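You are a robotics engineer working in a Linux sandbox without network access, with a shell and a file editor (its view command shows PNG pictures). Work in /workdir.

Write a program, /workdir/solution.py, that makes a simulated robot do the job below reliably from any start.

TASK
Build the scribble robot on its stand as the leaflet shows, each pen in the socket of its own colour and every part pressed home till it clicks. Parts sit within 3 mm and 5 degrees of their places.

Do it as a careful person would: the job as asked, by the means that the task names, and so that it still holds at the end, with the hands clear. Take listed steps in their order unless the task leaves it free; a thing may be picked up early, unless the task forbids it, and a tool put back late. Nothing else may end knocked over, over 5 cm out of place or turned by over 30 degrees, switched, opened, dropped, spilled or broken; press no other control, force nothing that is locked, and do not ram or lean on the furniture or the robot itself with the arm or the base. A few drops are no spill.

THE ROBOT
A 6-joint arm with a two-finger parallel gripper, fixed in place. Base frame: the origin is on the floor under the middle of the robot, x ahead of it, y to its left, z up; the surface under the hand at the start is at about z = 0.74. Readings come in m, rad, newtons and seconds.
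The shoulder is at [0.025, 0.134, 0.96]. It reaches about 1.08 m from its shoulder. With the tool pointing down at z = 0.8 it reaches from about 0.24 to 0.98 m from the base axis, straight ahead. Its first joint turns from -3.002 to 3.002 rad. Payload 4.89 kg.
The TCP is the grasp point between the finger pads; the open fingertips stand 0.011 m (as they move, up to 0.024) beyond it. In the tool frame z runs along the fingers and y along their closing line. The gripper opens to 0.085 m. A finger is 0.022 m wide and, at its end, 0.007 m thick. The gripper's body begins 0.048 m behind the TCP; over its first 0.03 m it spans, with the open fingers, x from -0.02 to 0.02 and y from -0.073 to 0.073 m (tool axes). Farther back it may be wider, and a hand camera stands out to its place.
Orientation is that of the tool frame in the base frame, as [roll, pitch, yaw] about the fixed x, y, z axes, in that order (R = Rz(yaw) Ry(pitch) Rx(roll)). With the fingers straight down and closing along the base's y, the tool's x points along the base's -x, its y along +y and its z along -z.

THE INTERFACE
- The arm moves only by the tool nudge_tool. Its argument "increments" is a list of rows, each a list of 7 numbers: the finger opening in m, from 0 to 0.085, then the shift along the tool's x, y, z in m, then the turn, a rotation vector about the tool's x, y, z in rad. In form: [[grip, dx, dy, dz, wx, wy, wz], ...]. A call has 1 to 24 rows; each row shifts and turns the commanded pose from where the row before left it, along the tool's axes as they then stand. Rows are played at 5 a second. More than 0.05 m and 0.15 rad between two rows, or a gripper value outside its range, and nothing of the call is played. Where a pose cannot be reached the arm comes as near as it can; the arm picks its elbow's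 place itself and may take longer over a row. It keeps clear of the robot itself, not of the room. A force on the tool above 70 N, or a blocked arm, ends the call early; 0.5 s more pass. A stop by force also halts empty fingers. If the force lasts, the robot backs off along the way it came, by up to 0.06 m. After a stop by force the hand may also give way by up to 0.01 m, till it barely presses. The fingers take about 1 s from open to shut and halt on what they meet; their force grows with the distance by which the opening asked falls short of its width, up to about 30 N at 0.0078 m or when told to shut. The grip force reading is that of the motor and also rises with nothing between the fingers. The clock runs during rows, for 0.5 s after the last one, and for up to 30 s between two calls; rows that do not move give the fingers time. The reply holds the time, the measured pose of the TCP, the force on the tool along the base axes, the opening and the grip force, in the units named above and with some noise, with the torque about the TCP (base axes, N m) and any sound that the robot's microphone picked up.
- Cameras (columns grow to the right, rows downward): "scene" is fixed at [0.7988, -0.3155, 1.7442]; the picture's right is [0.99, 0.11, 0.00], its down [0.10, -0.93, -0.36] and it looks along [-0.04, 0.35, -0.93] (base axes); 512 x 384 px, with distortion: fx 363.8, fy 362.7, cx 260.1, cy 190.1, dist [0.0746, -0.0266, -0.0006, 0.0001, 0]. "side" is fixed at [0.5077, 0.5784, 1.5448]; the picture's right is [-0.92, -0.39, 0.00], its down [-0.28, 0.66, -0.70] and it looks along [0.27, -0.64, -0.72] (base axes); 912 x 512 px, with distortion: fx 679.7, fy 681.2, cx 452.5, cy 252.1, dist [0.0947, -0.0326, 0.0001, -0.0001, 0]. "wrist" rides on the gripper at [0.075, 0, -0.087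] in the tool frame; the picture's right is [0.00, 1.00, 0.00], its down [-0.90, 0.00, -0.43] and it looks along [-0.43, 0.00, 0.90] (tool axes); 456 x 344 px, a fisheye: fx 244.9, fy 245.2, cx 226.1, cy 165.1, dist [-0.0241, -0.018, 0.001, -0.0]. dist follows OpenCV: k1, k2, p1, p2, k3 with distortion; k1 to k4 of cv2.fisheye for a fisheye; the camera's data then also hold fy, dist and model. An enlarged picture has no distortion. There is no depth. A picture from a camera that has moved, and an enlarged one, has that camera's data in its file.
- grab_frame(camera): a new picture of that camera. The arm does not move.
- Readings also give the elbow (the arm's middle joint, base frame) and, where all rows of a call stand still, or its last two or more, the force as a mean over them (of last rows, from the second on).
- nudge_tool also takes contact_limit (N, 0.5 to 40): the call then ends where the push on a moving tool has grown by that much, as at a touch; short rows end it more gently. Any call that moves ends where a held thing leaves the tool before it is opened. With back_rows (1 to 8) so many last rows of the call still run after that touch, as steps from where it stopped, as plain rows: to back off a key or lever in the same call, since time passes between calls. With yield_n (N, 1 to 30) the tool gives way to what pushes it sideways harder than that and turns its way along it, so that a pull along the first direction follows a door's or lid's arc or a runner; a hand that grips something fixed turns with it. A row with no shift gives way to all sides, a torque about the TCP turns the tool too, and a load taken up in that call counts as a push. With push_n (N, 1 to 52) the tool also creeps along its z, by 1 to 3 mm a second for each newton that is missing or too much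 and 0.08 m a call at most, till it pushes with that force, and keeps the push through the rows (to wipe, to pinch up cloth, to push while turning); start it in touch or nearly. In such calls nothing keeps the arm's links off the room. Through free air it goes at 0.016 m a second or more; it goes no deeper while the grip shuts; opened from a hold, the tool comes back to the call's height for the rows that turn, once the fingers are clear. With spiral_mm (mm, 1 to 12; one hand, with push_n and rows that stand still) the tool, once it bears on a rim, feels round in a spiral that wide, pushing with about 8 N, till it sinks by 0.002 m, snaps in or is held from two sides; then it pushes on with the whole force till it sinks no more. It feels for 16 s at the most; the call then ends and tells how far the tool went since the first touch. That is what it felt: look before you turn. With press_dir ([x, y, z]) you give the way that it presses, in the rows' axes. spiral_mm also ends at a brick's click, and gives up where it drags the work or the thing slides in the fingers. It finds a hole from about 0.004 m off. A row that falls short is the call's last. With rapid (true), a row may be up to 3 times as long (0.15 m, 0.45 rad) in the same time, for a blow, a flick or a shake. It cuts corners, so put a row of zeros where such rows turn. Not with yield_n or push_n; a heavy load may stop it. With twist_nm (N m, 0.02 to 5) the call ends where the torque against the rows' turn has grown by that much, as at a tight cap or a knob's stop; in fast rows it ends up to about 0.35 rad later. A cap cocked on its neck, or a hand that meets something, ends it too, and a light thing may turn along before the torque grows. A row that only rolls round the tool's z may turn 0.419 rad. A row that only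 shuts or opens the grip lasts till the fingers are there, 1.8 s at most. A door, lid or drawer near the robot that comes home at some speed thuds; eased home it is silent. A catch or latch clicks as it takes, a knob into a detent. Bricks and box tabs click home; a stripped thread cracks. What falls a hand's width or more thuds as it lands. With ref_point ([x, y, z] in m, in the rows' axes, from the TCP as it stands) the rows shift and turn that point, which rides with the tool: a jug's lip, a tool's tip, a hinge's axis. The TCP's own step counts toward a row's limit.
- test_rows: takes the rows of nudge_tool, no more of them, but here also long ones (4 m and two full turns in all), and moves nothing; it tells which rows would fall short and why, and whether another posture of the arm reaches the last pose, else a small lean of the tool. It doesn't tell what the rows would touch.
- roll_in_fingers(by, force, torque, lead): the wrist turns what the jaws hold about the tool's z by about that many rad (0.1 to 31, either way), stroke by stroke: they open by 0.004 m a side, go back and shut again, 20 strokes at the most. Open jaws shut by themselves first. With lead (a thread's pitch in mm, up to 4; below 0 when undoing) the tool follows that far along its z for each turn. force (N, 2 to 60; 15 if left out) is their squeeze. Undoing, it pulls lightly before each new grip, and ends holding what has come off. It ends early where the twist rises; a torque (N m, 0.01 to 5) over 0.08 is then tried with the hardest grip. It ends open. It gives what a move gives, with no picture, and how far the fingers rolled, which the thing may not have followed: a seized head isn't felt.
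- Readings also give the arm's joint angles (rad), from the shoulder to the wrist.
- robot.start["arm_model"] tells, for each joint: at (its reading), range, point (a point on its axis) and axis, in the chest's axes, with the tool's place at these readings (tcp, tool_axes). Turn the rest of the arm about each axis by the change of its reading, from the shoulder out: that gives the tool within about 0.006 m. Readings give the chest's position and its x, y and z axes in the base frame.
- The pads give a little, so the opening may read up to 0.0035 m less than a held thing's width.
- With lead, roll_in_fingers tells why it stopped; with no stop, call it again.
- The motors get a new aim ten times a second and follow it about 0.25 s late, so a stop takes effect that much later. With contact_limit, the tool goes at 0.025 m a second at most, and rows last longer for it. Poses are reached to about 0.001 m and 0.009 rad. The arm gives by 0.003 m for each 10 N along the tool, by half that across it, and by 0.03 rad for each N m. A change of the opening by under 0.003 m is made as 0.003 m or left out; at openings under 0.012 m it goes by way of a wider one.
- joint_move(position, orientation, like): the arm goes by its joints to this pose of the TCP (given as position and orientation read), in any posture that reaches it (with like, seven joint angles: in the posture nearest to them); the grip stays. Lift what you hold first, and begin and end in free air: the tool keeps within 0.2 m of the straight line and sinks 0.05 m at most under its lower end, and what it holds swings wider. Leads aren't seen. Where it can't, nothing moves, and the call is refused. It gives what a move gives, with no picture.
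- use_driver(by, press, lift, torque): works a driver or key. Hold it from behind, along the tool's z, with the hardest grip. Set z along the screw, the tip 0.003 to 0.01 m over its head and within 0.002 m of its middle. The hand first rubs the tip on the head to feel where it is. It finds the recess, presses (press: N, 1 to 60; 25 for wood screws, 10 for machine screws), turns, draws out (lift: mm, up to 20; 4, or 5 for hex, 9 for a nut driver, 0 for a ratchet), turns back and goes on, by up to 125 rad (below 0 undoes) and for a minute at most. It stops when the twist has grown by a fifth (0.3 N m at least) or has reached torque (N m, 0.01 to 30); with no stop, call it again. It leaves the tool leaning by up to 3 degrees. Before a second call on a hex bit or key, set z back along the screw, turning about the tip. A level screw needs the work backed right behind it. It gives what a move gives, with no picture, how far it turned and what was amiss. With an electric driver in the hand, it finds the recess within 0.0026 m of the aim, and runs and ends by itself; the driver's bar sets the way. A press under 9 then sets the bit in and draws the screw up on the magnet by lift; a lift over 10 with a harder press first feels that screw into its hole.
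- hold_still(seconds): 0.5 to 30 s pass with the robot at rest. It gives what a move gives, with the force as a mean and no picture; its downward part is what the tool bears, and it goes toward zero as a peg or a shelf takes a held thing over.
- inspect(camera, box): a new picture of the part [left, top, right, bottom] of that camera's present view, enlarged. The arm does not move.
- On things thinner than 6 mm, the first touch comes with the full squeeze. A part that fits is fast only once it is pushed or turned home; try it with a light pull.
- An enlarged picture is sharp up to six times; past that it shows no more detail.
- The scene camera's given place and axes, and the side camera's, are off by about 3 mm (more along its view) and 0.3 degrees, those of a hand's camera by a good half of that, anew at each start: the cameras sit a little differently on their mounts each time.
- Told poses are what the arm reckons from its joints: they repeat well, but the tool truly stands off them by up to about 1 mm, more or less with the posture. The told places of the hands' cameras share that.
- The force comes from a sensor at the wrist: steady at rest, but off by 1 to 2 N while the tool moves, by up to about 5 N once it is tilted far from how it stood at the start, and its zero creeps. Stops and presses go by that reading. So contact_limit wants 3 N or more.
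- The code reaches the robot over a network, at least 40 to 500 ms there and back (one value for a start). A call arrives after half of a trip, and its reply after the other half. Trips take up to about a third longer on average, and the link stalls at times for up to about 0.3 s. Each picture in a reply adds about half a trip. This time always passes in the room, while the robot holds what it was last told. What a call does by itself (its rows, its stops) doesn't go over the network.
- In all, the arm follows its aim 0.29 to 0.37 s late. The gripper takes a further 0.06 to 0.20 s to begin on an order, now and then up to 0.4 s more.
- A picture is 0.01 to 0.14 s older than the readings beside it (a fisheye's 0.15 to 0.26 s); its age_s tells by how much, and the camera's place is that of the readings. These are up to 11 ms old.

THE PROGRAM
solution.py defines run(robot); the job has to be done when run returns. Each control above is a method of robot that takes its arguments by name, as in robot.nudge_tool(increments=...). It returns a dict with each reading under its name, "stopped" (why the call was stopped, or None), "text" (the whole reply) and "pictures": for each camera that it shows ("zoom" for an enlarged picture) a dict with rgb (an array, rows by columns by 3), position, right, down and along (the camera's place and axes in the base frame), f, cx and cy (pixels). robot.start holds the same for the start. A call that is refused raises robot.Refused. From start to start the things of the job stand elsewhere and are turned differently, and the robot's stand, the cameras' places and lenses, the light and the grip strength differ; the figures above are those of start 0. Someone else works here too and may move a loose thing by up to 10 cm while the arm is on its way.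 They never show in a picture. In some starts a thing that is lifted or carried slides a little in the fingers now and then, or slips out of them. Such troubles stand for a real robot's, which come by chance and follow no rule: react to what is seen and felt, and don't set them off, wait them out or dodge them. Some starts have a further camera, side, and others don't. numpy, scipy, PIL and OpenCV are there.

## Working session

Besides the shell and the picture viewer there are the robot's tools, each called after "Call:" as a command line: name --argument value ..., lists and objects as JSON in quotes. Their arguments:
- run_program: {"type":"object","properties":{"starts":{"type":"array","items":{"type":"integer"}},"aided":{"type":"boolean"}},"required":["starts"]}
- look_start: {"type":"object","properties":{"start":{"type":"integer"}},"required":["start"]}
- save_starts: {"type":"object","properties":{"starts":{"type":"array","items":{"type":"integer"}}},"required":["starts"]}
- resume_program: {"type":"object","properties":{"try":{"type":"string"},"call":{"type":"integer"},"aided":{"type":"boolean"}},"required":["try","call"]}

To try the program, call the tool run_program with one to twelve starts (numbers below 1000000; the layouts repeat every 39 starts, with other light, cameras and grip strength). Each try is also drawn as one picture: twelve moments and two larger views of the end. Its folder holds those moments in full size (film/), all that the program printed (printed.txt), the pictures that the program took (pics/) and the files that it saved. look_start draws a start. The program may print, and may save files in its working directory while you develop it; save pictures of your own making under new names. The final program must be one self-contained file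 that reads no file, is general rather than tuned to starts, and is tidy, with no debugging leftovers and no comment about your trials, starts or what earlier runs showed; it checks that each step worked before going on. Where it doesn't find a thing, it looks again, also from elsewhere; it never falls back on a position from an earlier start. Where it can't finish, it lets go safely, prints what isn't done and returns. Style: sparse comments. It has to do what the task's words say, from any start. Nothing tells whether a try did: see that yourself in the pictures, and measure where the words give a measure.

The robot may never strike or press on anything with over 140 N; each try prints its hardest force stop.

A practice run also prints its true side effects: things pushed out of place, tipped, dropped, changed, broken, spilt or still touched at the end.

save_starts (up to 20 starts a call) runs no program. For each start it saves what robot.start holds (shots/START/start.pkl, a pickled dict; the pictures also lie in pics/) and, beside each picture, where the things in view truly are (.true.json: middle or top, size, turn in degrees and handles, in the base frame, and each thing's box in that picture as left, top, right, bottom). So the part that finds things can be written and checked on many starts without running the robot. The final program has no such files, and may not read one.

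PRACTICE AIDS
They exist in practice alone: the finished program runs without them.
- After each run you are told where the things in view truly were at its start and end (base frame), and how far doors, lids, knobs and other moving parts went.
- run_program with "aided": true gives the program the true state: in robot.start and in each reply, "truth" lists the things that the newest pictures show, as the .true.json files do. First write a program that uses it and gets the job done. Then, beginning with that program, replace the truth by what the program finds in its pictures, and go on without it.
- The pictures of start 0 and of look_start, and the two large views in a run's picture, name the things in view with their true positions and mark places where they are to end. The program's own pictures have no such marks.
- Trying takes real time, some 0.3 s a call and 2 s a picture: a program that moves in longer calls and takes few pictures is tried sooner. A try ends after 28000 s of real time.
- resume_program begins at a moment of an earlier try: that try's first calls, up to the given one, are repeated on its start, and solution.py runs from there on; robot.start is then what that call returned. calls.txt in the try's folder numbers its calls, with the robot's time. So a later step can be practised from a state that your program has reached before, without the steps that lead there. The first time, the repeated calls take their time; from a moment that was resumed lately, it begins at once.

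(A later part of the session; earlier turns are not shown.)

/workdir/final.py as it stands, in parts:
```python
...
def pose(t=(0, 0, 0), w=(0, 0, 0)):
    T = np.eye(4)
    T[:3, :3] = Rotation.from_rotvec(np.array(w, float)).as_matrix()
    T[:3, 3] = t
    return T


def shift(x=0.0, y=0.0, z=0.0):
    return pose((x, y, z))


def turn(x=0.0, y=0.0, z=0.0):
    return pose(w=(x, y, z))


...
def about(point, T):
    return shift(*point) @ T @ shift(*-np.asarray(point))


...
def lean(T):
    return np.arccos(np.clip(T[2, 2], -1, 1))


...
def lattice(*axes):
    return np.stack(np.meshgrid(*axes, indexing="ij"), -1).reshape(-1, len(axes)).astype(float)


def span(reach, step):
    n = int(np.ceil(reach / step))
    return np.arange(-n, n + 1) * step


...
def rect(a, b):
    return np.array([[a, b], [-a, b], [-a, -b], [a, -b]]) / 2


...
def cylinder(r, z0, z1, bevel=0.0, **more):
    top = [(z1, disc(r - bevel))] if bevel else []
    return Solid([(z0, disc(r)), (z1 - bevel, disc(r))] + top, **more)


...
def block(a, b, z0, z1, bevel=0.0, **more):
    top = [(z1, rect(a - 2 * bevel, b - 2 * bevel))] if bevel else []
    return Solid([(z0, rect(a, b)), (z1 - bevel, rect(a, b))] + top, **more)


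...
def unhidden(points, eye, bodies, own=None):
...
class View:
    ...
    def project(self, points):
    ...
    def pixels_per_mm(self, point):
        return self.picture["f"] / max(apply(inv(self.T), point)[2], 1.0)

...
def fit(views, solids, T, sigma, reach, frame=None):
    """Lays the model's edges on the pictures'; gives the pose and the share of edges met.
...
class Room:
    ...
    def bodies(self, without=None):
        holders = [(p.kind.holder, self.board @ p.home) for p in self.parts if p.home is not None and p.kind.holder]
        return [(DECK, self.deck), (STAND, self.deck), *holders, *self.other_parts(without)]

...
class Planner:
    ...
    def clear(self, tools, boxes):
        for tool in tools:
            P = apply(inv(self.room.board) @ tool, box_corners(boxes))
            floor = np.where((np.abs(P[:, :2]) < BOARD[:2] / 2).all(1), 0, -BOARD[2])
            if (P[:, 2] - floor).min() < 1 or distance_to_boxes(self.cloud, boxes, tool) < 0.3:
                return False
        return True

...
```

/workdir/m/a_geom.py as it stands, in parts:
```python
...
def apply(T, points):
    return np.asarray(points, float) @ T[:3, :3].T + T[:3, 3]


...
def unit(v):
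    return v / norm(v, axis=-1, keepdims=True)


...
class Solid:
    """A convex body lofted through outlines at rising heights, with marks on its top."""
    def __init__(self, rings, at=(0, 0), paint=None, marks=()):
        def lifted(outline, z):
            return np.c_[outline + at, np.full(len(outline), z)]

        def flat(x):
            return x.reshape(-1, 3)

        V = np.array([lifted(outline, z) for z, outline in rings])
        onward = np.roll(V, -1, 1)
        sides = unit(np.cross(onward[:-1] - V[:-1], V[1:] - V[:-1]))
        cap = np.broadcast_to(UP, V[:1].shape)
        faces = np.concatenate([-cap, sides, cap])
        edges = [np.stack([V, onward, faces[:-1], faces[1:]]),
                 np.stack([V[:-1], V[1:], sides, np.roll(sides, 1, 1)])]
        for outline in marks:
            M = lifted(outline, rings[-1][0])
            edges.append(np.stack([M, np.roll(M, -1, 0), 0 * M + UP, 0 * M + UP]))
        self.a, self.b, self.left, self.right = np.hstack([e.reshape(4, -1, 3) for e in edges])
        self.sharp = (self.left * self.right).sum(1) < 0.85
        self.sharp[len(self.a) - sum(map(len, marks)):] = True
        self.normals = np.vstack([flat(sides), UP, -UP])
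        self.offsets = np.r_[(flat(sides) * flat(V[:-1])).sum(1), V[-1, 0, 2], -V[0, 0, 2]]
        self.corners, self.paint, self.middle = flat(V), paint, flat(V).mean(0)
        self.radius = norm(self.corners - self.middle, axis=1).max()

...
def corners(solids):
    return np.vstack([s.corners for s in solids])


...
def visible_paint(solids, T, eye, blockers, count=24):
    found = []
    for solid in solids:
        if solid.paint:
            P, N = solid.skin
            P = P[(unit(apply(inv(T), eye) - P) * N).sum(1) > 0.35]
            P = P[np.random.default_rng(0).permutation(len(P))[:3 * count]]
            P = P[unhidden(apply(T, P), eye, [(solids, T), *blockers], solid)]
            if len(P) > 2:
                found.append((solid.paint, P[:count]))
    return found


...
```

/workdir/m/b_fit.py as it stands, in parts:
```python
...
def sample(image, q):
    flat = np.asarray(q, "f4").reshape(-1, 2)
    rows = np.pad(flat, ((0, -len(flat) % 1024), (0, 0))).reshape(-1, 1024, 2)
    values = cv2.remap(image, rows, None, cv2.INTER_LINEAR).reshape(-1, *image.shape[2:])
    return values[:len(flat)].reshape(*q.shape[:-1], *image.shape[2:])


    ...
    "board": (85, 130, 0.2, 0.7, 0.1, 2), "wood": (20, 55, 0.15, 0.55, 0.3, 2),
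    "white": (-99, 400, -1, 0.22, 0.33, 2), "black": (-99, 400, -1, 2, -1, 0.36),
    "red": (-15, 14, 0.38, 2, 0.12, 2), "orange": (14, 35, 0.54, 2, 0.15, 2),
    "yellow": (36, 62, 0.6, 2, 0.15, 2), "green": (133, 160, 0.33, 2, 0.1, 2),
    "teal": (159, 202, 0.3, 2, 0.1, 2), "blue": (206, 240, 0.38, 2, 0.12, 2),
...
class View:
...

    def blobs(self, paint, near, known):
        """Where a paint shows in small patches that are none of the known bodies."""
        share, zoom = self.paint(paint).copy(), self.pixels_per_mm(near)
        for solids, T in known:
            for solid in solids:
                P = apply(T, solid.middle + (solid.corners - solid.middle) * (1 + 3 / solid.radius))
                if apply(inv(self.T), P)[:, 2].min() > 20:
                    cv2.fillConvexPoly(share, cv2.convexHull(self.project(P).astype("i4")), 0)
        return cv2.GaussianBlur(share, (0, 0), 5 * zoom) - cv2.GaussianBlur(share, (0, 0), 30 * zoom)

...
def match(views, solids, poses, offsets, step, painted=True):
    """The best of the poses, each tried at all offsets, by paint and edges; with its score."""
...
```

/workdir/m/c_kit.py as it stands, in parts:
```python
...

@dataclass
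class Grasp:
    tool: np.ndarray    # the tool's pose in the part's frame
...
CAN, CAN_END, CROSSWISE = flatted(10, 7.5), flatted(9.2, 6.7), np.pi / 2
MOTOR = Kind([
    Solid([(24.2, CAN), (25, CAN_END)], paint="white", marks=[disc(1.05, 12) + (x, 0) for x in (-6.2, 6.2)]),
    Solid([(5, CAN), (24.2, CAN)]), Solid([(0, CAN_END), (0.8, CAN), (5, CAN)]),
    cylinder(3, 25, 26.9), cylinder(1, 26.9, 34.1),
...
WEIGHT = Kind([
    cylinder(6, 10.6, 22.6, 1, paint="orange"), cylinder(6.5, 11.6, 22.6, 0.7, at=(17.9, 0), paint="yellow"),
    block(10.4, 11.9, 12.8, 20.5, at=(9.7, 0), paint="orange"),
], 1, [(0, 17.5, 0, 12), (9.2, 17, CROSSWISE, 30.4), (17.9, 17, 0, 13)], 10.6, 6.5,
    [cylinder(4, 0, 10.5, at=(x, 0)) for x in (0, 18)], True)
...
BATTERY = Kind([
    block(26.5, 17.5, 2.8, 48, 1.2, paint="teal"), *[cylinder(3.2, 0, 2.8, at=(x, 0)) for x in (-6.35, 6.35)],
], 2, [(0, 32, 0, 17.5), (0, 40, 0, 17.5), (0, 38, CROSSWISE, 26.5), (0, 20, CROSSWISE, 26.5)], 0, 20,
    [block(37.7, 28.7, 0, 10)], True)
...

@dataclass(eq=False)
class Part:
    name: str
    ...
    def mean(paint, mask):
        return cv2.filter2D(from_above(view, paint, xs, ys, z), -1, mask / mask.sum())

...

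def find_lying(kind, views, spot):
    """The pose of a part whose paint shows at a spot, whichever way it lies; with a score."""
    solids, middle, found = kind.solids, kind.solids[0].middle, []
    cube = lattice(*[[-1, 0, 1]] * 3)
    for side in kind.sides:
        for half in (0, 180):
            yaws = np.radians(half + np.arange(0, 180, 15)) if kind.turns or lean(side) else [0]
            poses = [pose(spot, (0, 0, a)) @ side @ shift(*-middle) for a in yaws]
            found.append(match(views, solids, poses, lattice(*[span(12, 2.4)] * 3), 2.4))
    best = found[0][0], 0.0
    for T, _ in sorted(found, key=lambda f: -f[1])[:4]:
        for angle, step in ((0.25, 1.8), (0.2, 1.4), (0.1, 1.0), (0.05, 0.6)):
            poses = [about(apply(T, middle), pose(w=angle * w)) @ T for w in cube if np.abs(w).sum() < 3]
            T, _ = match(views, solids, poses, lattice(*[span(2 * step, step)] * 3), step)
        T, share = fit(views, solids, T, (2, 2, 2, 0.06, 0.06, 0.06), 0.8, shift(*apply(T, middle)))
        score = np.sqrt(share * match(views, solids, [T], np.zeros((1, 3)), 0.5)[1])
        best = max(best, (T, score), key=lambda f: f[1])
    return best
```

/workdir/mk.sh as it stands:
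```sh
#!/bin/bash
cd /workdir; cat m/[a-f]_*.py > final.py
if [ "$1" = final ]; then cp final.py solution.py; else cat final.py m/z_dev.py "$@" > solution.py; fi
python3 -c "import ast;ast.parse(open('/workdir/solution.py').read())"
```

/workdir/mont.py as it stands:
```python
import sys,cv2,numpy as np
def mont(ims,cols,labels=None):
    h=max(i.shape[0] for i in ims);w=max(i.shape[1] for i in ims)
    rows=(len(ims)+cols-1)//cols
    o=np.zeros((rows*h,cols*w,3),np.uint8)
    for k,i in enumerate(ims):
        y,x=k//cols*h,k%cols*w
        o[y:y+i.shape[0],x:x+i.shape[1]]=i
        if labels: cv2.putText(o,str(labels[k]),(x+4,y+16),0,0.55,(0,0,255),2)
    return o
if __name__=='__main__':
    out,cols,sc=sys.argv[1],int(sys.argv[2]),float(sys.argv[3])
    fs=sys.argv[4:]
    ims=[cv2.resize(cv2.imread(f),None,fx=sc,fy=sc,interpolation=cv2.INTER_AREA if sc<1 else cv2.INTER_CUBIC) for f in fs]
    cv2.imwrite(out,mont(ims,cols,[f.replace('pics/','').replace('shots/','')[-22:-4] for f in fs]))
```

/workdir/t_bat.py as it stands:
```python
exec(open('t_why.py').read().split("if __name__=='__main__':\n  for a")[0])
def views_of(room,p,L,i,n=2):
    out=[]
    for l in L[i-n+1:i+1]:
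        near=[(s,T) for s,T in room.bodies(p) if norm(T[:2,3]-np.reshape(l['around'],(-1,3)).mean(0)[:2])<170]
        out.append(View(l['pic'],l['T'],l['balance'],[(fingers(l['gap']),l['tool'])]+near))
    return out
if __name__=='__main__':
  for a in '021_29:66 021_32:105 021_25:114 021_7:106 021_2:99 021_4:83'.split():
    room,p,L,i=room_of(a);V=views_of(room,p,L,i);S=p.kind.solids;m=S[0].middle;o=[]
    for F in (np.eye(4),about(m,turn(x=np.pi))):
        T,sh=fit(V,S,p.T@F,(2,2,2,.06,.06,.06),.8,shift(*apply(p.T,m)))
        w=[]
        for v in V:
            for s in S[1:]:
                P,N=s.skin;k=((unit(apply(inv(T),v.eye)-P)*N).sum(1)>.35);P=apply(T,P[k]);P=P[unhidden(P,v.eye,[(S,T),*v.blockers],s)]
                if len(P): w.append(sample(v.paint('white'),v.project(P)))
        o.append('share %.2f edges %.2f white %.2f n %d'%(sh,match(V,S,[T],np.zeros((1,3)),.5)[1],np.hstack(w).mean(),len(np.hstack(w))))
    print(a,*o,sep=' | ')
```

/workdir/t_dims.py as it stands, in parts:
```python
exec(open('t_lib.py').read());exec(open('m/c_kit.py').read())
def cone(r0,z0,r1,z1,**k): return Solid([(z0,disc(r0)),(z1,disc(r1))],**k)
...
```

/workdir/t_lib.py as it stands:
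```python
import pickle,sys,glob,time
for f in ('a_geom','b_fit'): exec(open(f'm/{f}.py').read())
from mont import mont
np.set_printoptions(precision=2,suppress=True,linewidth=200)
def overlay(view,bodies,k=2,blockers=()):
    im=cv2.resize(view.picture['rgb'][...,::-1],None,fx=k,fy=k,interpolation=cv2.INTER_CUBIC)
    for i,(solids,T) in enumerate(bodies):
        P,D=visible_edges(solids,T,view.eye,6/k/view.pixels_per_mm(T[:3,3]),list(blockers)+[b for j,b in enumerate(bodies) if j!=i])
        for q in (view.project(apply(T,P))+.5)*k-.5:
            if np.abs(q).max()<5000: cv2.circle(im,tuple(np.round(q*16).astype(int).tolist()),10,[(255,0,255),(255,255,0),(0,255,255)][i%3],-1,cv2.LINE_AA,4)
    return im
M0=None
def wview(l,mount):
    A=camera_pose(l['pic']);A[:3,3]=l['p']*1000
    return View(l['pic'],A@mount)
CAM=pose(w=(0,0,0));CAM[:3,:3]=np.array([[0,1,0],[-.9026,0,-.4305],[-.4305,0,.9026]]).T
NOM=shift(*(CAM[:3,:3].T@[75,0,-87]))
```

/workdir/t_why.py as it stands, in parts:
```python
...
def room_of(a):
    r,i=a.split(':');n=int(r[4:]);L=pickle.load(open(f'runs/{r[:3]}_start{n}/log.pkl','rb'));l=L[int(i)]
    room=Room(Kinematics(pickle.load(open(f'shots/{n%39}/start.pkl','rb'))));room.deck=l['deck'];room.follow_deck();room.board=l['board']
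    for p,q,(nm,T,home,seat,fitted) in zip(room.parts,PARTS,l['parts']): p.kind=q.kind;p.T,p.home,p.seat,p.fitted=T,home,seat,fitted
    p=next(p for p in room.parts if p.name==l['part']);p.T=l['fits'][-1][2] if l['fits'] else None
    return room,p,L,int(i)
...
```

```bash
cd /workdir; grep -n -A22 "DROPPED first lamp" runs/021_start25/trace.txt | cut -c1-200 | sed -E 's/[0-9]\.[0-9][0-9]\/[0-9]\.[0-9][0-9] //g' | head -16; python3 - <<'E'
import pickle,cv2
from mont import mont
L=pickle.load(open('runs/021_start25/log.pkl','rb'))
idx=[i for i,l in enumerate(L) if l['tag']=='search' and l['part']=='first lamp'][:12]
cv2.imwrite('v/a.png',mont([L[i]['pic']['rgb'][...,::-1] for i in idx],4,idx))
E
```

```text
115:  DROPPED first lamp at row 6 of 12
116-!! TROUBLE in insert it slipped out of the fingers
117-== locate_deck t280 call 147
118-  #52 deck  sc 0.65 sh 0.96  d [-0.39  0.73 -0.77] [-0.1 -0.   3.3]
119-== fetch first lamp t284 call 150
120-== search first lamp t284 call 150
121-  #60 EXAMINE [75.  0. 41.] score 0.06 [ 67.14 -12.98  49.1 ] axis [ 0.95 -0.28 -0.11] cpu 2.5
122-  #64 EXAMINE [60. 55. 11.] score 0.00 [54.89 43.13 23.  ] axis [0. 0. 1.] cpu 1.3
123-  #66 EXAMINE [ 50.  90. -13.] score 0.00 [ 50.  90. -13.] axis [0. 0. 1.] cpu 2.1
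124-  #68 EXAMINE [70. 25. 29.] score 0.00 [76.77 14.81 24.2 ] axis [0. 0. 1.] cpu 1.6
125-  #71 EXAMINE [ 75. -30.  59.] score 0.15 [74.51 -8.01 50.05] axis [-0.18 -0.96  0.22] cpu 4.1
126-  #73 EXAMINE [ 20. -65.  53.] score 0.07 [ 21.95 -54.59  54.8 ] axis [-0.75  0.01  0.66] cpu 3.2
127-  #75 EXAMINE [ 95. -90. 101.] score 0.15 [ 74.31 -82.35 117.03] axis [ 0.44 -0.23  0.87] cpu 4.5
128-  #79 EXAMINE [-140.  155.  -13.] score 0.57 [-136.16  154.16  -17.93] axis [-0.91  0.42 -0.02] cpu 2.4
129-!! TROUBLE in fetch the hand cannot get at it
130-== locate_deck t436 call 209
```

View /workdir/v/a.png

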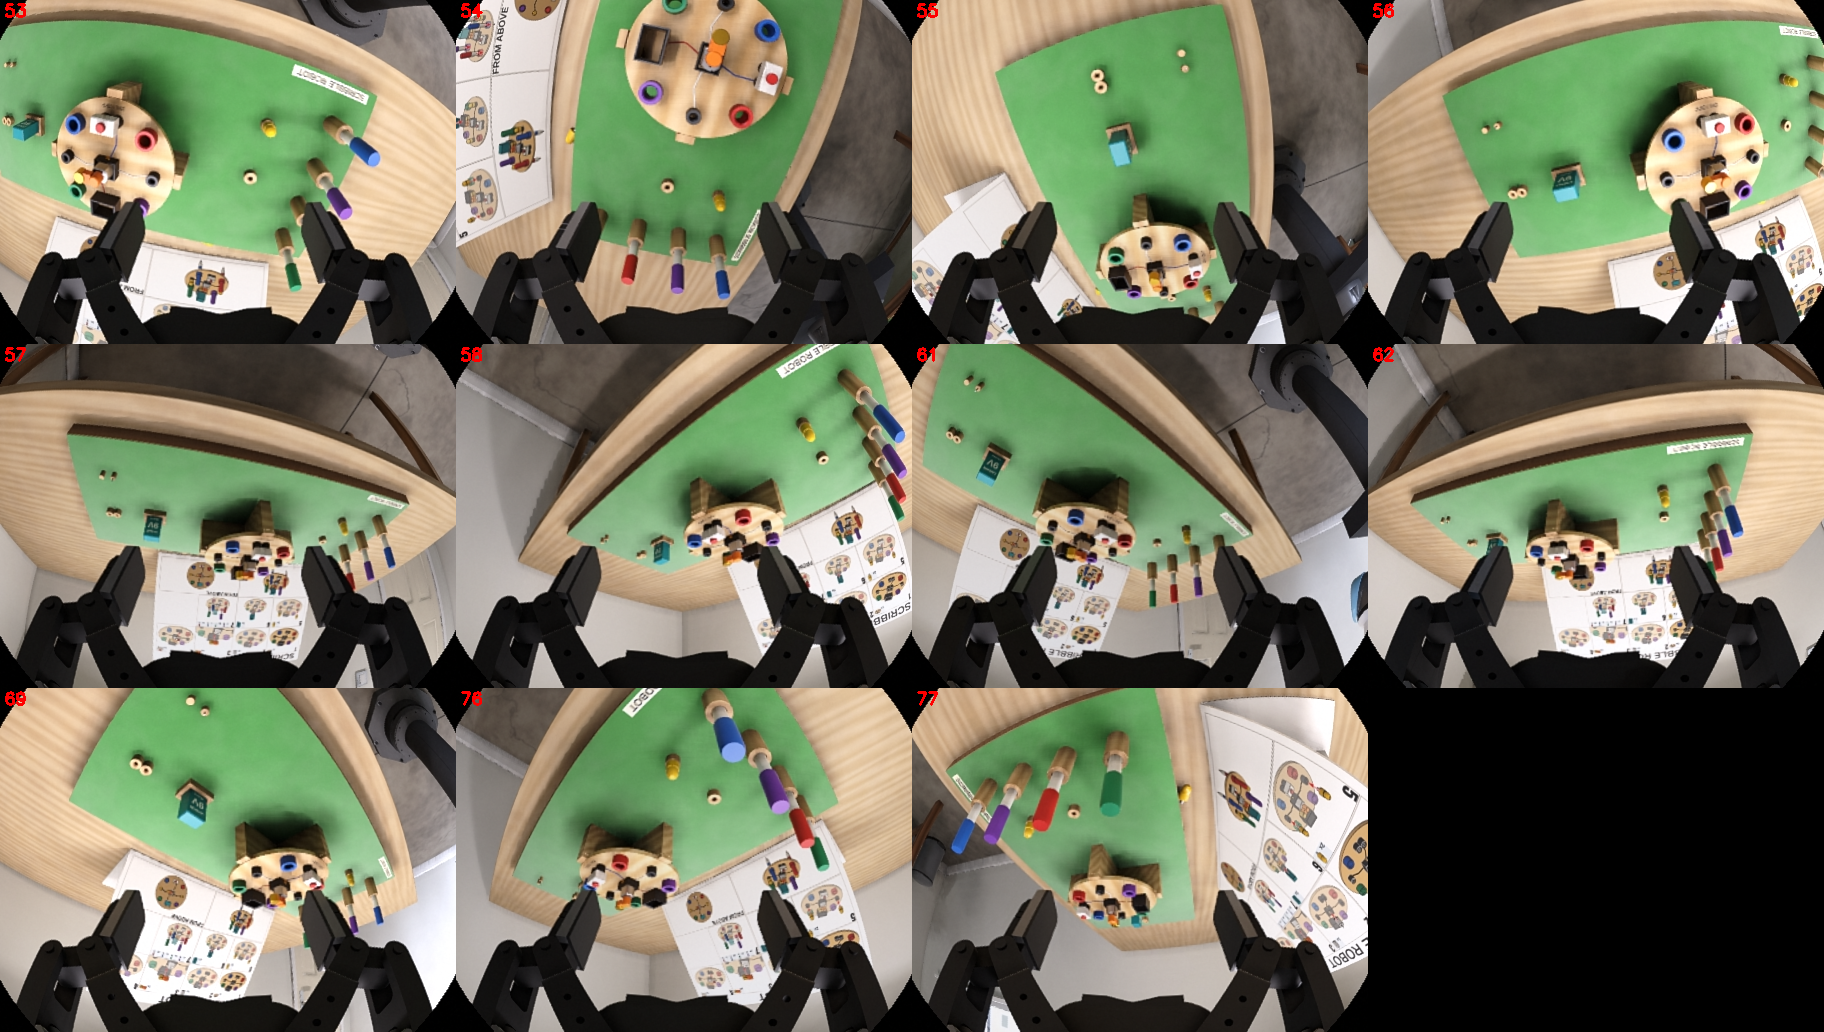

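```bash
cd /workdir; cp -r m m_021; python3 - <<'E'
import re
def sub(f,a,b,n=1):
    s=open(f).read();assert s.count(a)>=1,(f,a);open(f,'w').write(s.replace(a,b) if n==0 else s.replace(a,b,n))
sub('m/a_geom.py','''        self.corners, self.paint, self.middle = flat(V), paint, flat(V).mean(0)
''','''        self.corners, self.paint = flat(V), paint
        self.middle = (self.corners.min(0) + self.corners.max(0)) / 2
''')
sub('m/a_geom.py','''            P = P[(unit(apply(inv(T), eye) - P) * N).sum(1) > 0.35]
''','''            lit = N @ T[2, :3] > 0.7 if solid.paint == "steel" else True
            P = P[lit & ((unit(apply(inv(T), eye) - P) * N).sum(1) > 0.35)]
''')
sub('m/b_fit.py','''    "white": (-99, 400, -1, 0.22, 0.33, 2), "black": (-99, 400, -1, 2, -1, 0.36),
''','''    "white": (-99, 400, -1, 0.22, 0.33, 2), "black": (-99, 400, -1, 2, -1, 0.36),
    "steel": (-99, 400, -1, 0.22, 0.33, 2),     # only where it faces up and mirrors the ceiling
''')
sub('m/c_kit.py','''Solid([(24.2, CAN), (25, CAN_END)], paint="white",''','''Solid([(24.2, CAN), (25, CAN_END)], paint="steel",''')
sub('m/c_kit.py','''Solid([(5, CAN), (24.2, CAN)]), ''','''Solid([(5, CAN), (24.2, CAN)], paint="steel"), ''')
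E
./mk.sh; sed -i 's/np.hstack(w)/np.hstack(w+[[0]])/g' t_bat.py; python3 t_bat.py
```

```text
021_29:66 | share 0.77 edges 0.71 white 0.00 n 14 | share 0.74 edges 0.72 white 0.58 n 129
021_32:105 | share 0.63 edges 0.64 white 0.00 n 65 | share 0.54 edges 0.61 white 0.12 n 161
021_25:114 | share 0.84 edges 0.74 white 0.00 n 59 | share 0.82 edges 0.74 white 0.80 n 137
021_7:106 | share 0.77 edges 0.67 white 0.00 n 1 | share 0.67 edges 0.68 white 0.33 n 223
021_2:99 | share 0.63 edges 0.65 white 0.00 n 1 | share 0.55 edges 0.64 white 0.00 n 137
021_4:83 | share 0.35 edges 0.59 white 0.29 n 28 | share 0.35 edges 0.55 white 0.00 n 209
```

```bash
cd /workdir; cat > t_bat2.py <<'E'
exec(open('t_bat.py').read().split("if __name__=='__main__':\n  for a")[0])
from mont import mont
exec(open('t_lib.py').read().split('np.set_printoptions(precision=2,suppress=True,linewidth=200)')[1].split('M0=None')[0])
ims=[]
for a in '021_29:66 021_32:105 021_25:114 021_7:106 021_2:99'.split():
    room,p,L,i=room_of(a);V=views_of(room,p,L,i);S=p.kind.solids;m=S[0].middle
    T,sh=fit(V,S,p.T@about(m,turn(x=np.pi)),(2,2,2,.06,.06,.06),.8,shift(*apply(p.T,m)))
    for v in V:
        im=overlay(v,[(S,T)],2);q=(v.project(apply(T,(0,0,3)))*2).astype(int);r=int(v.pixels_per_mm(T[:3,3])*2*18)
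        im=cv2.copyMakeBorder(im,r,r,r,r,0)[q[1]:q[1]+2*r,q[0]:q[0]+2*r];ims.append(cv2.resize(im,(330,330)))
cv2.imwrite('v/a.png',mont(ims,5))
E
python3 t_bat2.py
```

```text
(no output)
```

View /workdir/v/a.png

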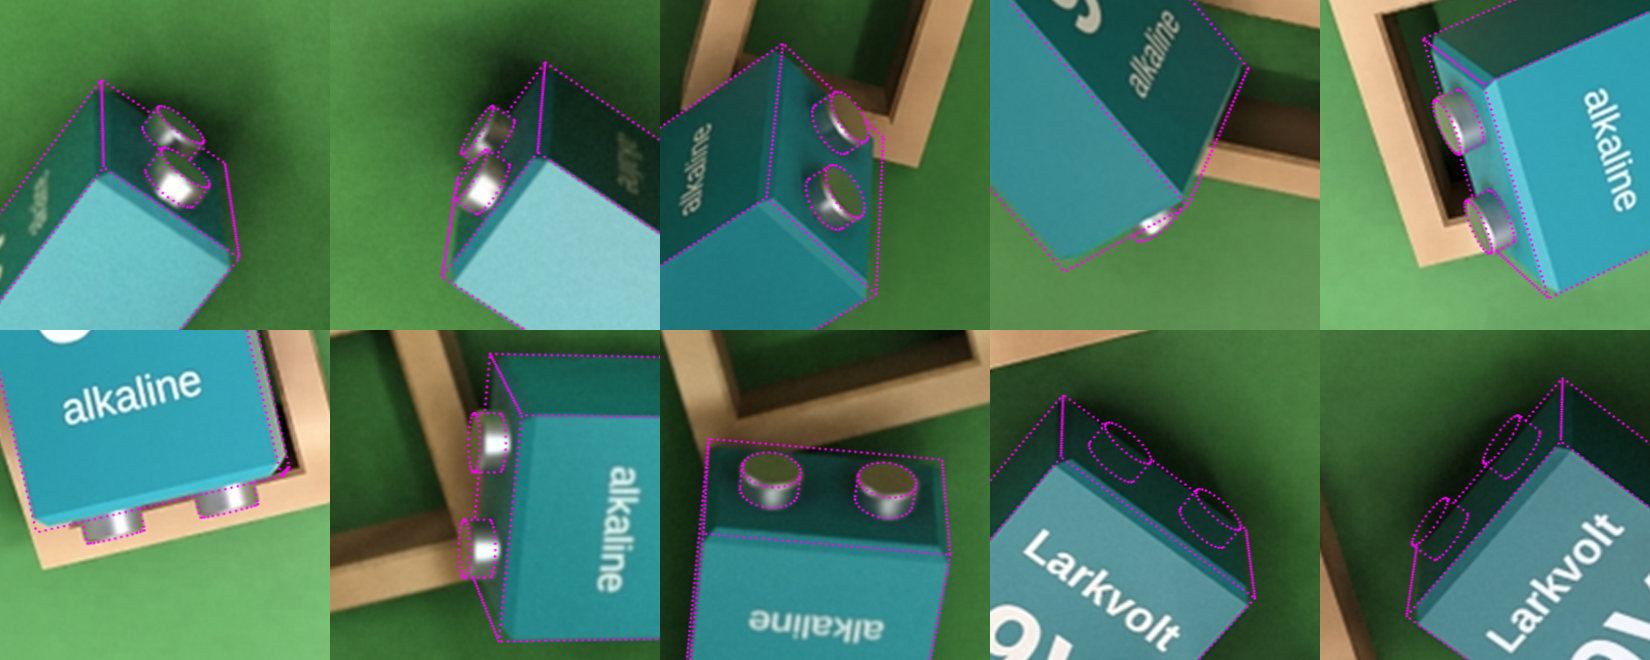

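```bash
cd /workdir; python3 - <<'E'
import pickle,cv2,numpy as np
from mont import mont
ims=[];lab=[]
for r,idx in (('021_start26',(31,32,33,34,35,36,37,38)),('021_start2',(31,32))):
    L=pickle.load(open(f'runs/{r}/log.pkl','rb'))
    for i in idx:
        im=L[i]['pic']['rgb'][...,::-1];h=im.shape[0];k=int(h*.2) if L[i]['tag']=='examine' else 0
        ims.append(cv2.resize(im[k:h-k,k:h-k],(340,340),interpolation=cv2.INTER_CUBIC));lab.append(f"{i} {L[i]['tag']}")
cv2.imwrite('v/a.png',mont(ims,5,lab))
E
```

```text
(no output)
```

View /workdir/v/a.png

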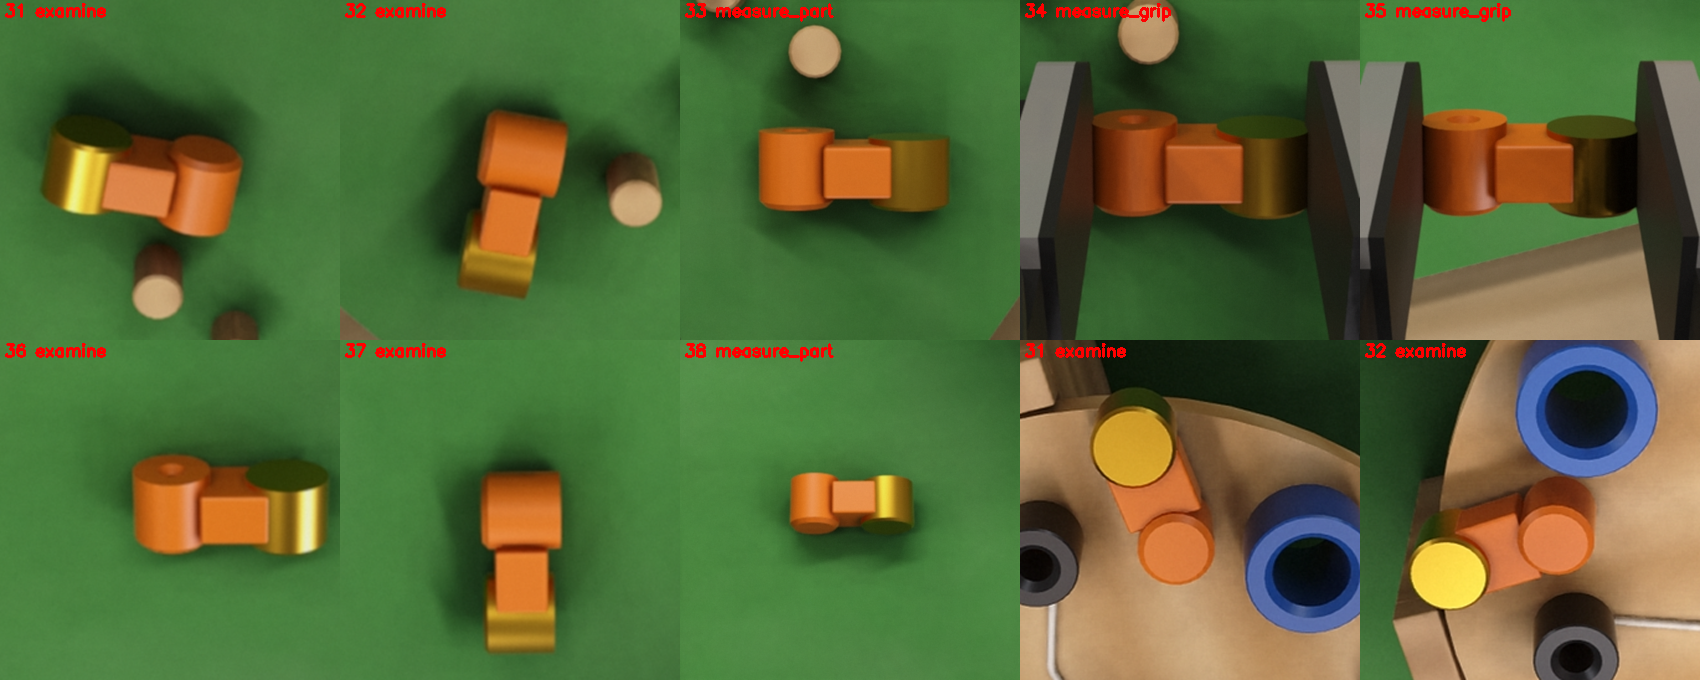

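```bash
cd /workdir; python3 - <<'E'
def sub(f,a,b,n=1):
    s=open(f).read();assert s.count(a)>=1,(f,a);open(f,'w').write(s.replace(a,b) if n==0 else s.replace(a,b,n))
sub('m/b_fit.py','''    def blobs(self, paint, near, known):
        """Where a paint shows in small patches that are none of the known bodies."""
        share, zoom = self.paint(paint).copy(), self.pixels_per_mm(near)
        for solids, T in known:
            for solid in solids:
                P = apply(T, solid.middle + (solid.corners - solid.middle) * (1 + 3 / solid.radius))
                if apply(inv(self.T), P)[:, 2].min() > 20:
                    cv2.fillConvexPoly(share, cv2.convexHull(self.project(P).astype("i4")), 0)
        return''','''    def paint_besides(self, paint, known, margin):
        share = self.paint(paint).copy()
        for solids, T in known:
            for solid in solids:
                P = apply(T, solid.middle + (solid.corners - solid.middle) * (1 + margin / solid.radius))
                if apply(inv(self.T), P)[:, 2].min() > 20:
                    cv2.fillConvexPoly(share, cv2.convexHull(self.project(P).astype("i4")), 0)
        return share

    def blobs(self, paint, near, known):
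        """Where a paint shows in small patches that are none of the known bodies."""
        share, zoom = self.paint_besides(paint, known, 3), self.pixels_per_mm(near)
        return''')
sub('m/c_kit.py','''    block(26.5, 17.5, 2.8, 48, 1.2, paint="teal"), *[cylinder(3.2, 0, 2.8, at=(x, 0)) for x in (-6.35, 6.35)],
''','''    Solid([(z, rect(26.5 - b, 17.5 - b)) for z, b in ((2.8, 2.4), (4, 0), (46.8, 0), (48, 2.4))], paint="teal"),
    *[cylinder(3.2, 0, 2.8, at=(x, 0)) for x in (-6.35, 6.35)],
''')
s=open('m/c_kit.py').read()
s=s[:s.index('def find_lying')]+'''def right_way_round(solids, views, T):
    """Battery and weight have much the same outline both ways up, but only their tops are plain."""
    body = solids[0]
    flip, vote = about(body.middle, turn(x=np.pi)), 0.0
    low = body.corners.min(0)
    face = lattice(span(0.5, 0.1), span(0.5, 0.1), [1])
    for view, (sign, S) in product(views, ((1, T), (-1, T @ flip))):
        P = apply(S, face * low)
        facing = unit(P.mean(0) - view.eye) @ S[:3, 2]
        if facing > 0.25 and unhidden(P, view.eye, view.blockers).all():
            colours = sample(view.smooth, view.project(P))
            roughness = (colours - face @ np.linalg.pinv(face) @ colours).std()
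            DBG.append((sign, round(facing, 2), round(float(roughness), 1)))
            vote += sign * facing ** 2 * np.clip(np.log(roughness / 3 + 0.01), -1, 1)
    return T if vote >= 0 else T @ flip


def find_lying(kind, views, spot):
    """The pose of a part whose paint shows near a spot, whichever way it lies; with a score."""
    solids, paint, middle, found = kind.solids, kind.solids[0].paint, kind.solids[0].middle, []
    for view in views:
        alike = [([s for s in others if s.paint == paint], T) for others, T in view.blockers]
        view.maps[paint] = view.paint_besides(paint, alike, 1)
    grid = spot + lattice(*[span(21, 1.5)] * 3)
    shown = np.mean([sample(view.paint(paint), view.project(grid)) for view in views], 0)
    spot = np.average(grid, 0, shown ** 6 + 1e-6)

    def refined(T):
        T, share = fit(views, solids, T, (2, 2, 2, 0.1, 0.1, 0.1), 1.5, shift(*apply(T, middle)))
        T, share = fit(views, solids, T, (2, 2, 2, 0.06, 0.06, 0.06), 0.6, shift(*apply(T, middle)))
        return T, np.sqrt(share * match(views, solids, [T], np.zeros((1, 3)), 0.5)[1])

    for side in [*kind.sides, turn(x=np.pi / 4), turn(x=np.pi * 0.6), turn(x=np.pi * 0.4)]:
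        for half in (0, 180):
            yaws = np.radians(half + np.arange(0, 180, 15)) if kind.turns or lean(side) else [0]
            poses = [pose(spot, (0, 0, a)) @ side @ shift(*-middle) for a in yaws]
            found.append(match(views, solids, poses, lattice(*[span(9, 2.4)] * 3), 2.4))
    fits, cube = [], lattice(*[[-1, 0, 1]] * 3)
    for T, _ in sorted(found, key=lambda f: -f[1])[:5]:
        for angle, step in ((0.25, 1.8), (0.2, 1.4), (0.1, 1.0), (0.05, 0.6)):
            poses = [about(apply(T, middle), pose(w=angle * w)) @ T for w in cube if np.abs(w).sum() < 3]
            T, _ = match(views, solids, poses, lattice(*[span(2 * step, step)] * 3), step)
        fits.append(refined(T))
    T, score = max(fits, key=lambda f: f[1])
    return refined(right_way_round(solids, views, T)) if kind in (BATTERY, WEIGHT) else (T, score)
DBG = []
'''
s=s.replace('''@dataclass
class Kind:''','''@dataclass(eq=False)
class Kind:''')
open('m/c_kit.py','w').write(s)
E
./mk.sh; cat > t_ex.py <<'E'
exec(open('t_bat.py').read().split("if __name__=='__main__':\n  for a")[0])
from mont import mont
exec(open('t_lib.py').read().split('np.set_printoptions(precision=2,suppress=True,linewidth=200)')[1].split('M0=None')[0])
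np.set_printoptions(precision=2,suppress=True,linewidth=200)
def one(a):
    room,p,L,i=room_of(a);n=1
    while L[i-n]['tag']=='examine' and not L[i-n]['fits']: n+=1
    V=views_of(room,p,L,i,n);S=p.kind.solids;DBG.clear();t=time.process_time()
    T,sc=find_lying(p.kind,V,np.array(L[i]['around']));B=inv(room.board)@T
    txt=f"{a} {p.name} n{n} old {L[i]['fits'][-1][3]:.2f} new {sc:.2f} {apply(B,S[0].middle).round(1)} low {apply(B,corners(S))[:,2].min():.1f} axis {B[:3,2]} {[(s,float(f),r) for s,f,r in DBG]} {time.process_time()-t:.0f}s"
    return txt,cv2.resize(overlay(V[-1],[(S,T)],1.0),(260,260),interpolation=cv2.INTER_AREA)
if __name__=='__main__':
    from multiprocessing import Pool
    cv2.setNumThreads(1);ims=[]
    with Pool(2) as P:
        for txt,im in P.imap(one,sys.argv[1:]): print(txt,flush=True);ims.append(im)
    cv2.imwrite('v/a.png',mont(ims,7,sys.argv[1:]))
E
export OMP_NUM_THREADS=1 OPENBLAS_NUM_THREADS=1; python3 t_ex.py 021_5:16 021_7:59 021_4:83 021_32:105 021_7:32 021_29:66 021_2:32 021_32:56 021_7:106 021_25:114 021_2:99 021_26:32 021_26:37 021_26:92 021_25:25 021_4:168 021_26:108 021_29:109 021_26:70 021_25:79 021_2:16
```

```text
021_5:16 motor n2 old 0.49 new 0.46 [ 83.8 -31.3  15.7] low -10.3 axis [ 0.46 -0.1   0.88] [] 8s
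021_7:59 first lamp n2 old 0.80 new 0.75 [-170.   -45.5    7.4] low 0.4 axis [ 1.    0.09 -0.01] [] 6s
021_4:83 battery n2 old 0.46 new 0.51 [138.6  62.1  28.4] low 3.0 axis [ 0.03 -0.35  0.94] [(-1, 0.91, 1.5), (-1, 0.98, 1.4)] 8s
021_32:105 battery n2 old 0.63 new 0.67 [198.6  -0.4  20. ] low 0.6 axis [ 0.8  -0.54 -0.25] [(1, 0.46, 24.4)] 5s
021_7:32 switch n2 old 0.72 new 0.72 [234.2  36.6   8.6] low -0.3 axis [ 0.01  0.99 -0.17] [] 6s
021_29:66 battery n2 old 0.74 new 0.81 [84.9 71.1 13.6] low 0.3 axis [-0.63  0.77 -0.  ] [(-1, 0.29, 55.6)] 8s
021_2:32 weight n2 old 0.78 new 0.83 [ 51.6 -11.8  65.6] low 59.0 axis [ 0.07 -0.02  1.  ] [(-1, 0.92, 0.7), (-1, 0.89, 0.8)] 9s
021_32:56 first lamp n2 old 0.68 new 0.69 [ 53.4 -11.8  67.1] low 60.1 axis [-0.99  0.14  0.01] [] 7s
021_7:106 battery n2 old 0.71 new 0.73 [178.4  47.3  14.1] low 0.2 axis [ 0.36  0.9  -0.24] [(-1, 0.59, 33.3)] 5s
021_25:114 battery n2 old 0.79 new 0.85 [165.1 -10.2  16.8] low -0.2 axis [-0.01 -0.91 -0.42] [(1, 0.25, 18.1)] 7s
021_2:99 battery n2 old 0.64 new 0.71 [113.5  19.3   8.9] low -0.0 axis [ 0.6 -0.8 -0. ] [(-1, 0.32, 0.8)] 8s
021_26:32 weight n2 old 0.76 new 0.75 [256.2 -97.    6.2] low 0.1 axis [ 0.56 -0.83  0.  ] [(-1, 0.4, 0.9)] 7s
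021_26:37 weight n2 old 0.80 new 0.79 [-109.3  -78.7    6.3] low 0.1 axis [-0.25 -0.97  0.  ] [(1, 0.4, 11.2)] 12s
021_26:92 battery n2 old 0.74 new 0.75 [119.9  21.3  24.5] low -0.9 axis [-0.  0.  1.] [(-1, 0.9, 0.7), (-1, 0.9, 0.7)] 7s
021_25:25 weight n2 old 0.70 new 0.69 [-0.3 10.4 92.8] low 86.8 axis [-0. -0.  1.] [(-1, 0.9, 0.5), (-1, 0.9, 0.4)] 9s
021_4:168 blue pen n2 old 0.74 new 0.90 [-151.1  -21.8    9.2] low 0.6 axis [-0.16  0.99  0.03] [] 9s
021_26:108 purple pen n2 old 0.73 new 0.85 [-51.2  96.8   9.5] low -0.4 axis [0.6  0.8  0.06] [] 8s
021_29:109 green pen n2 old 0.55 new 0.55 [-93.1  92.9   3.6] low -6.2 axis [-0.85 -0.52 -0.13] [] 9s
021_26:70 second lamp n2 old 0.61 new 0.42 [-98.  -13.5  13.5] low 1.1 axis [-0.83 -0.09 -0.55] [] 8s
021_25:79 first lamp n2 old 0.57 new 0.46 [-139.7  153.7   -8.2] low -23.5 axis [-0.49  0.36 -0.8 ] [] 4s
021_2:16 motor n2 old 0.78 new 0.78 [ 190.5 -160.9   -0.1] low -24.8 axis [0. 0. 1.] [] 5s
```

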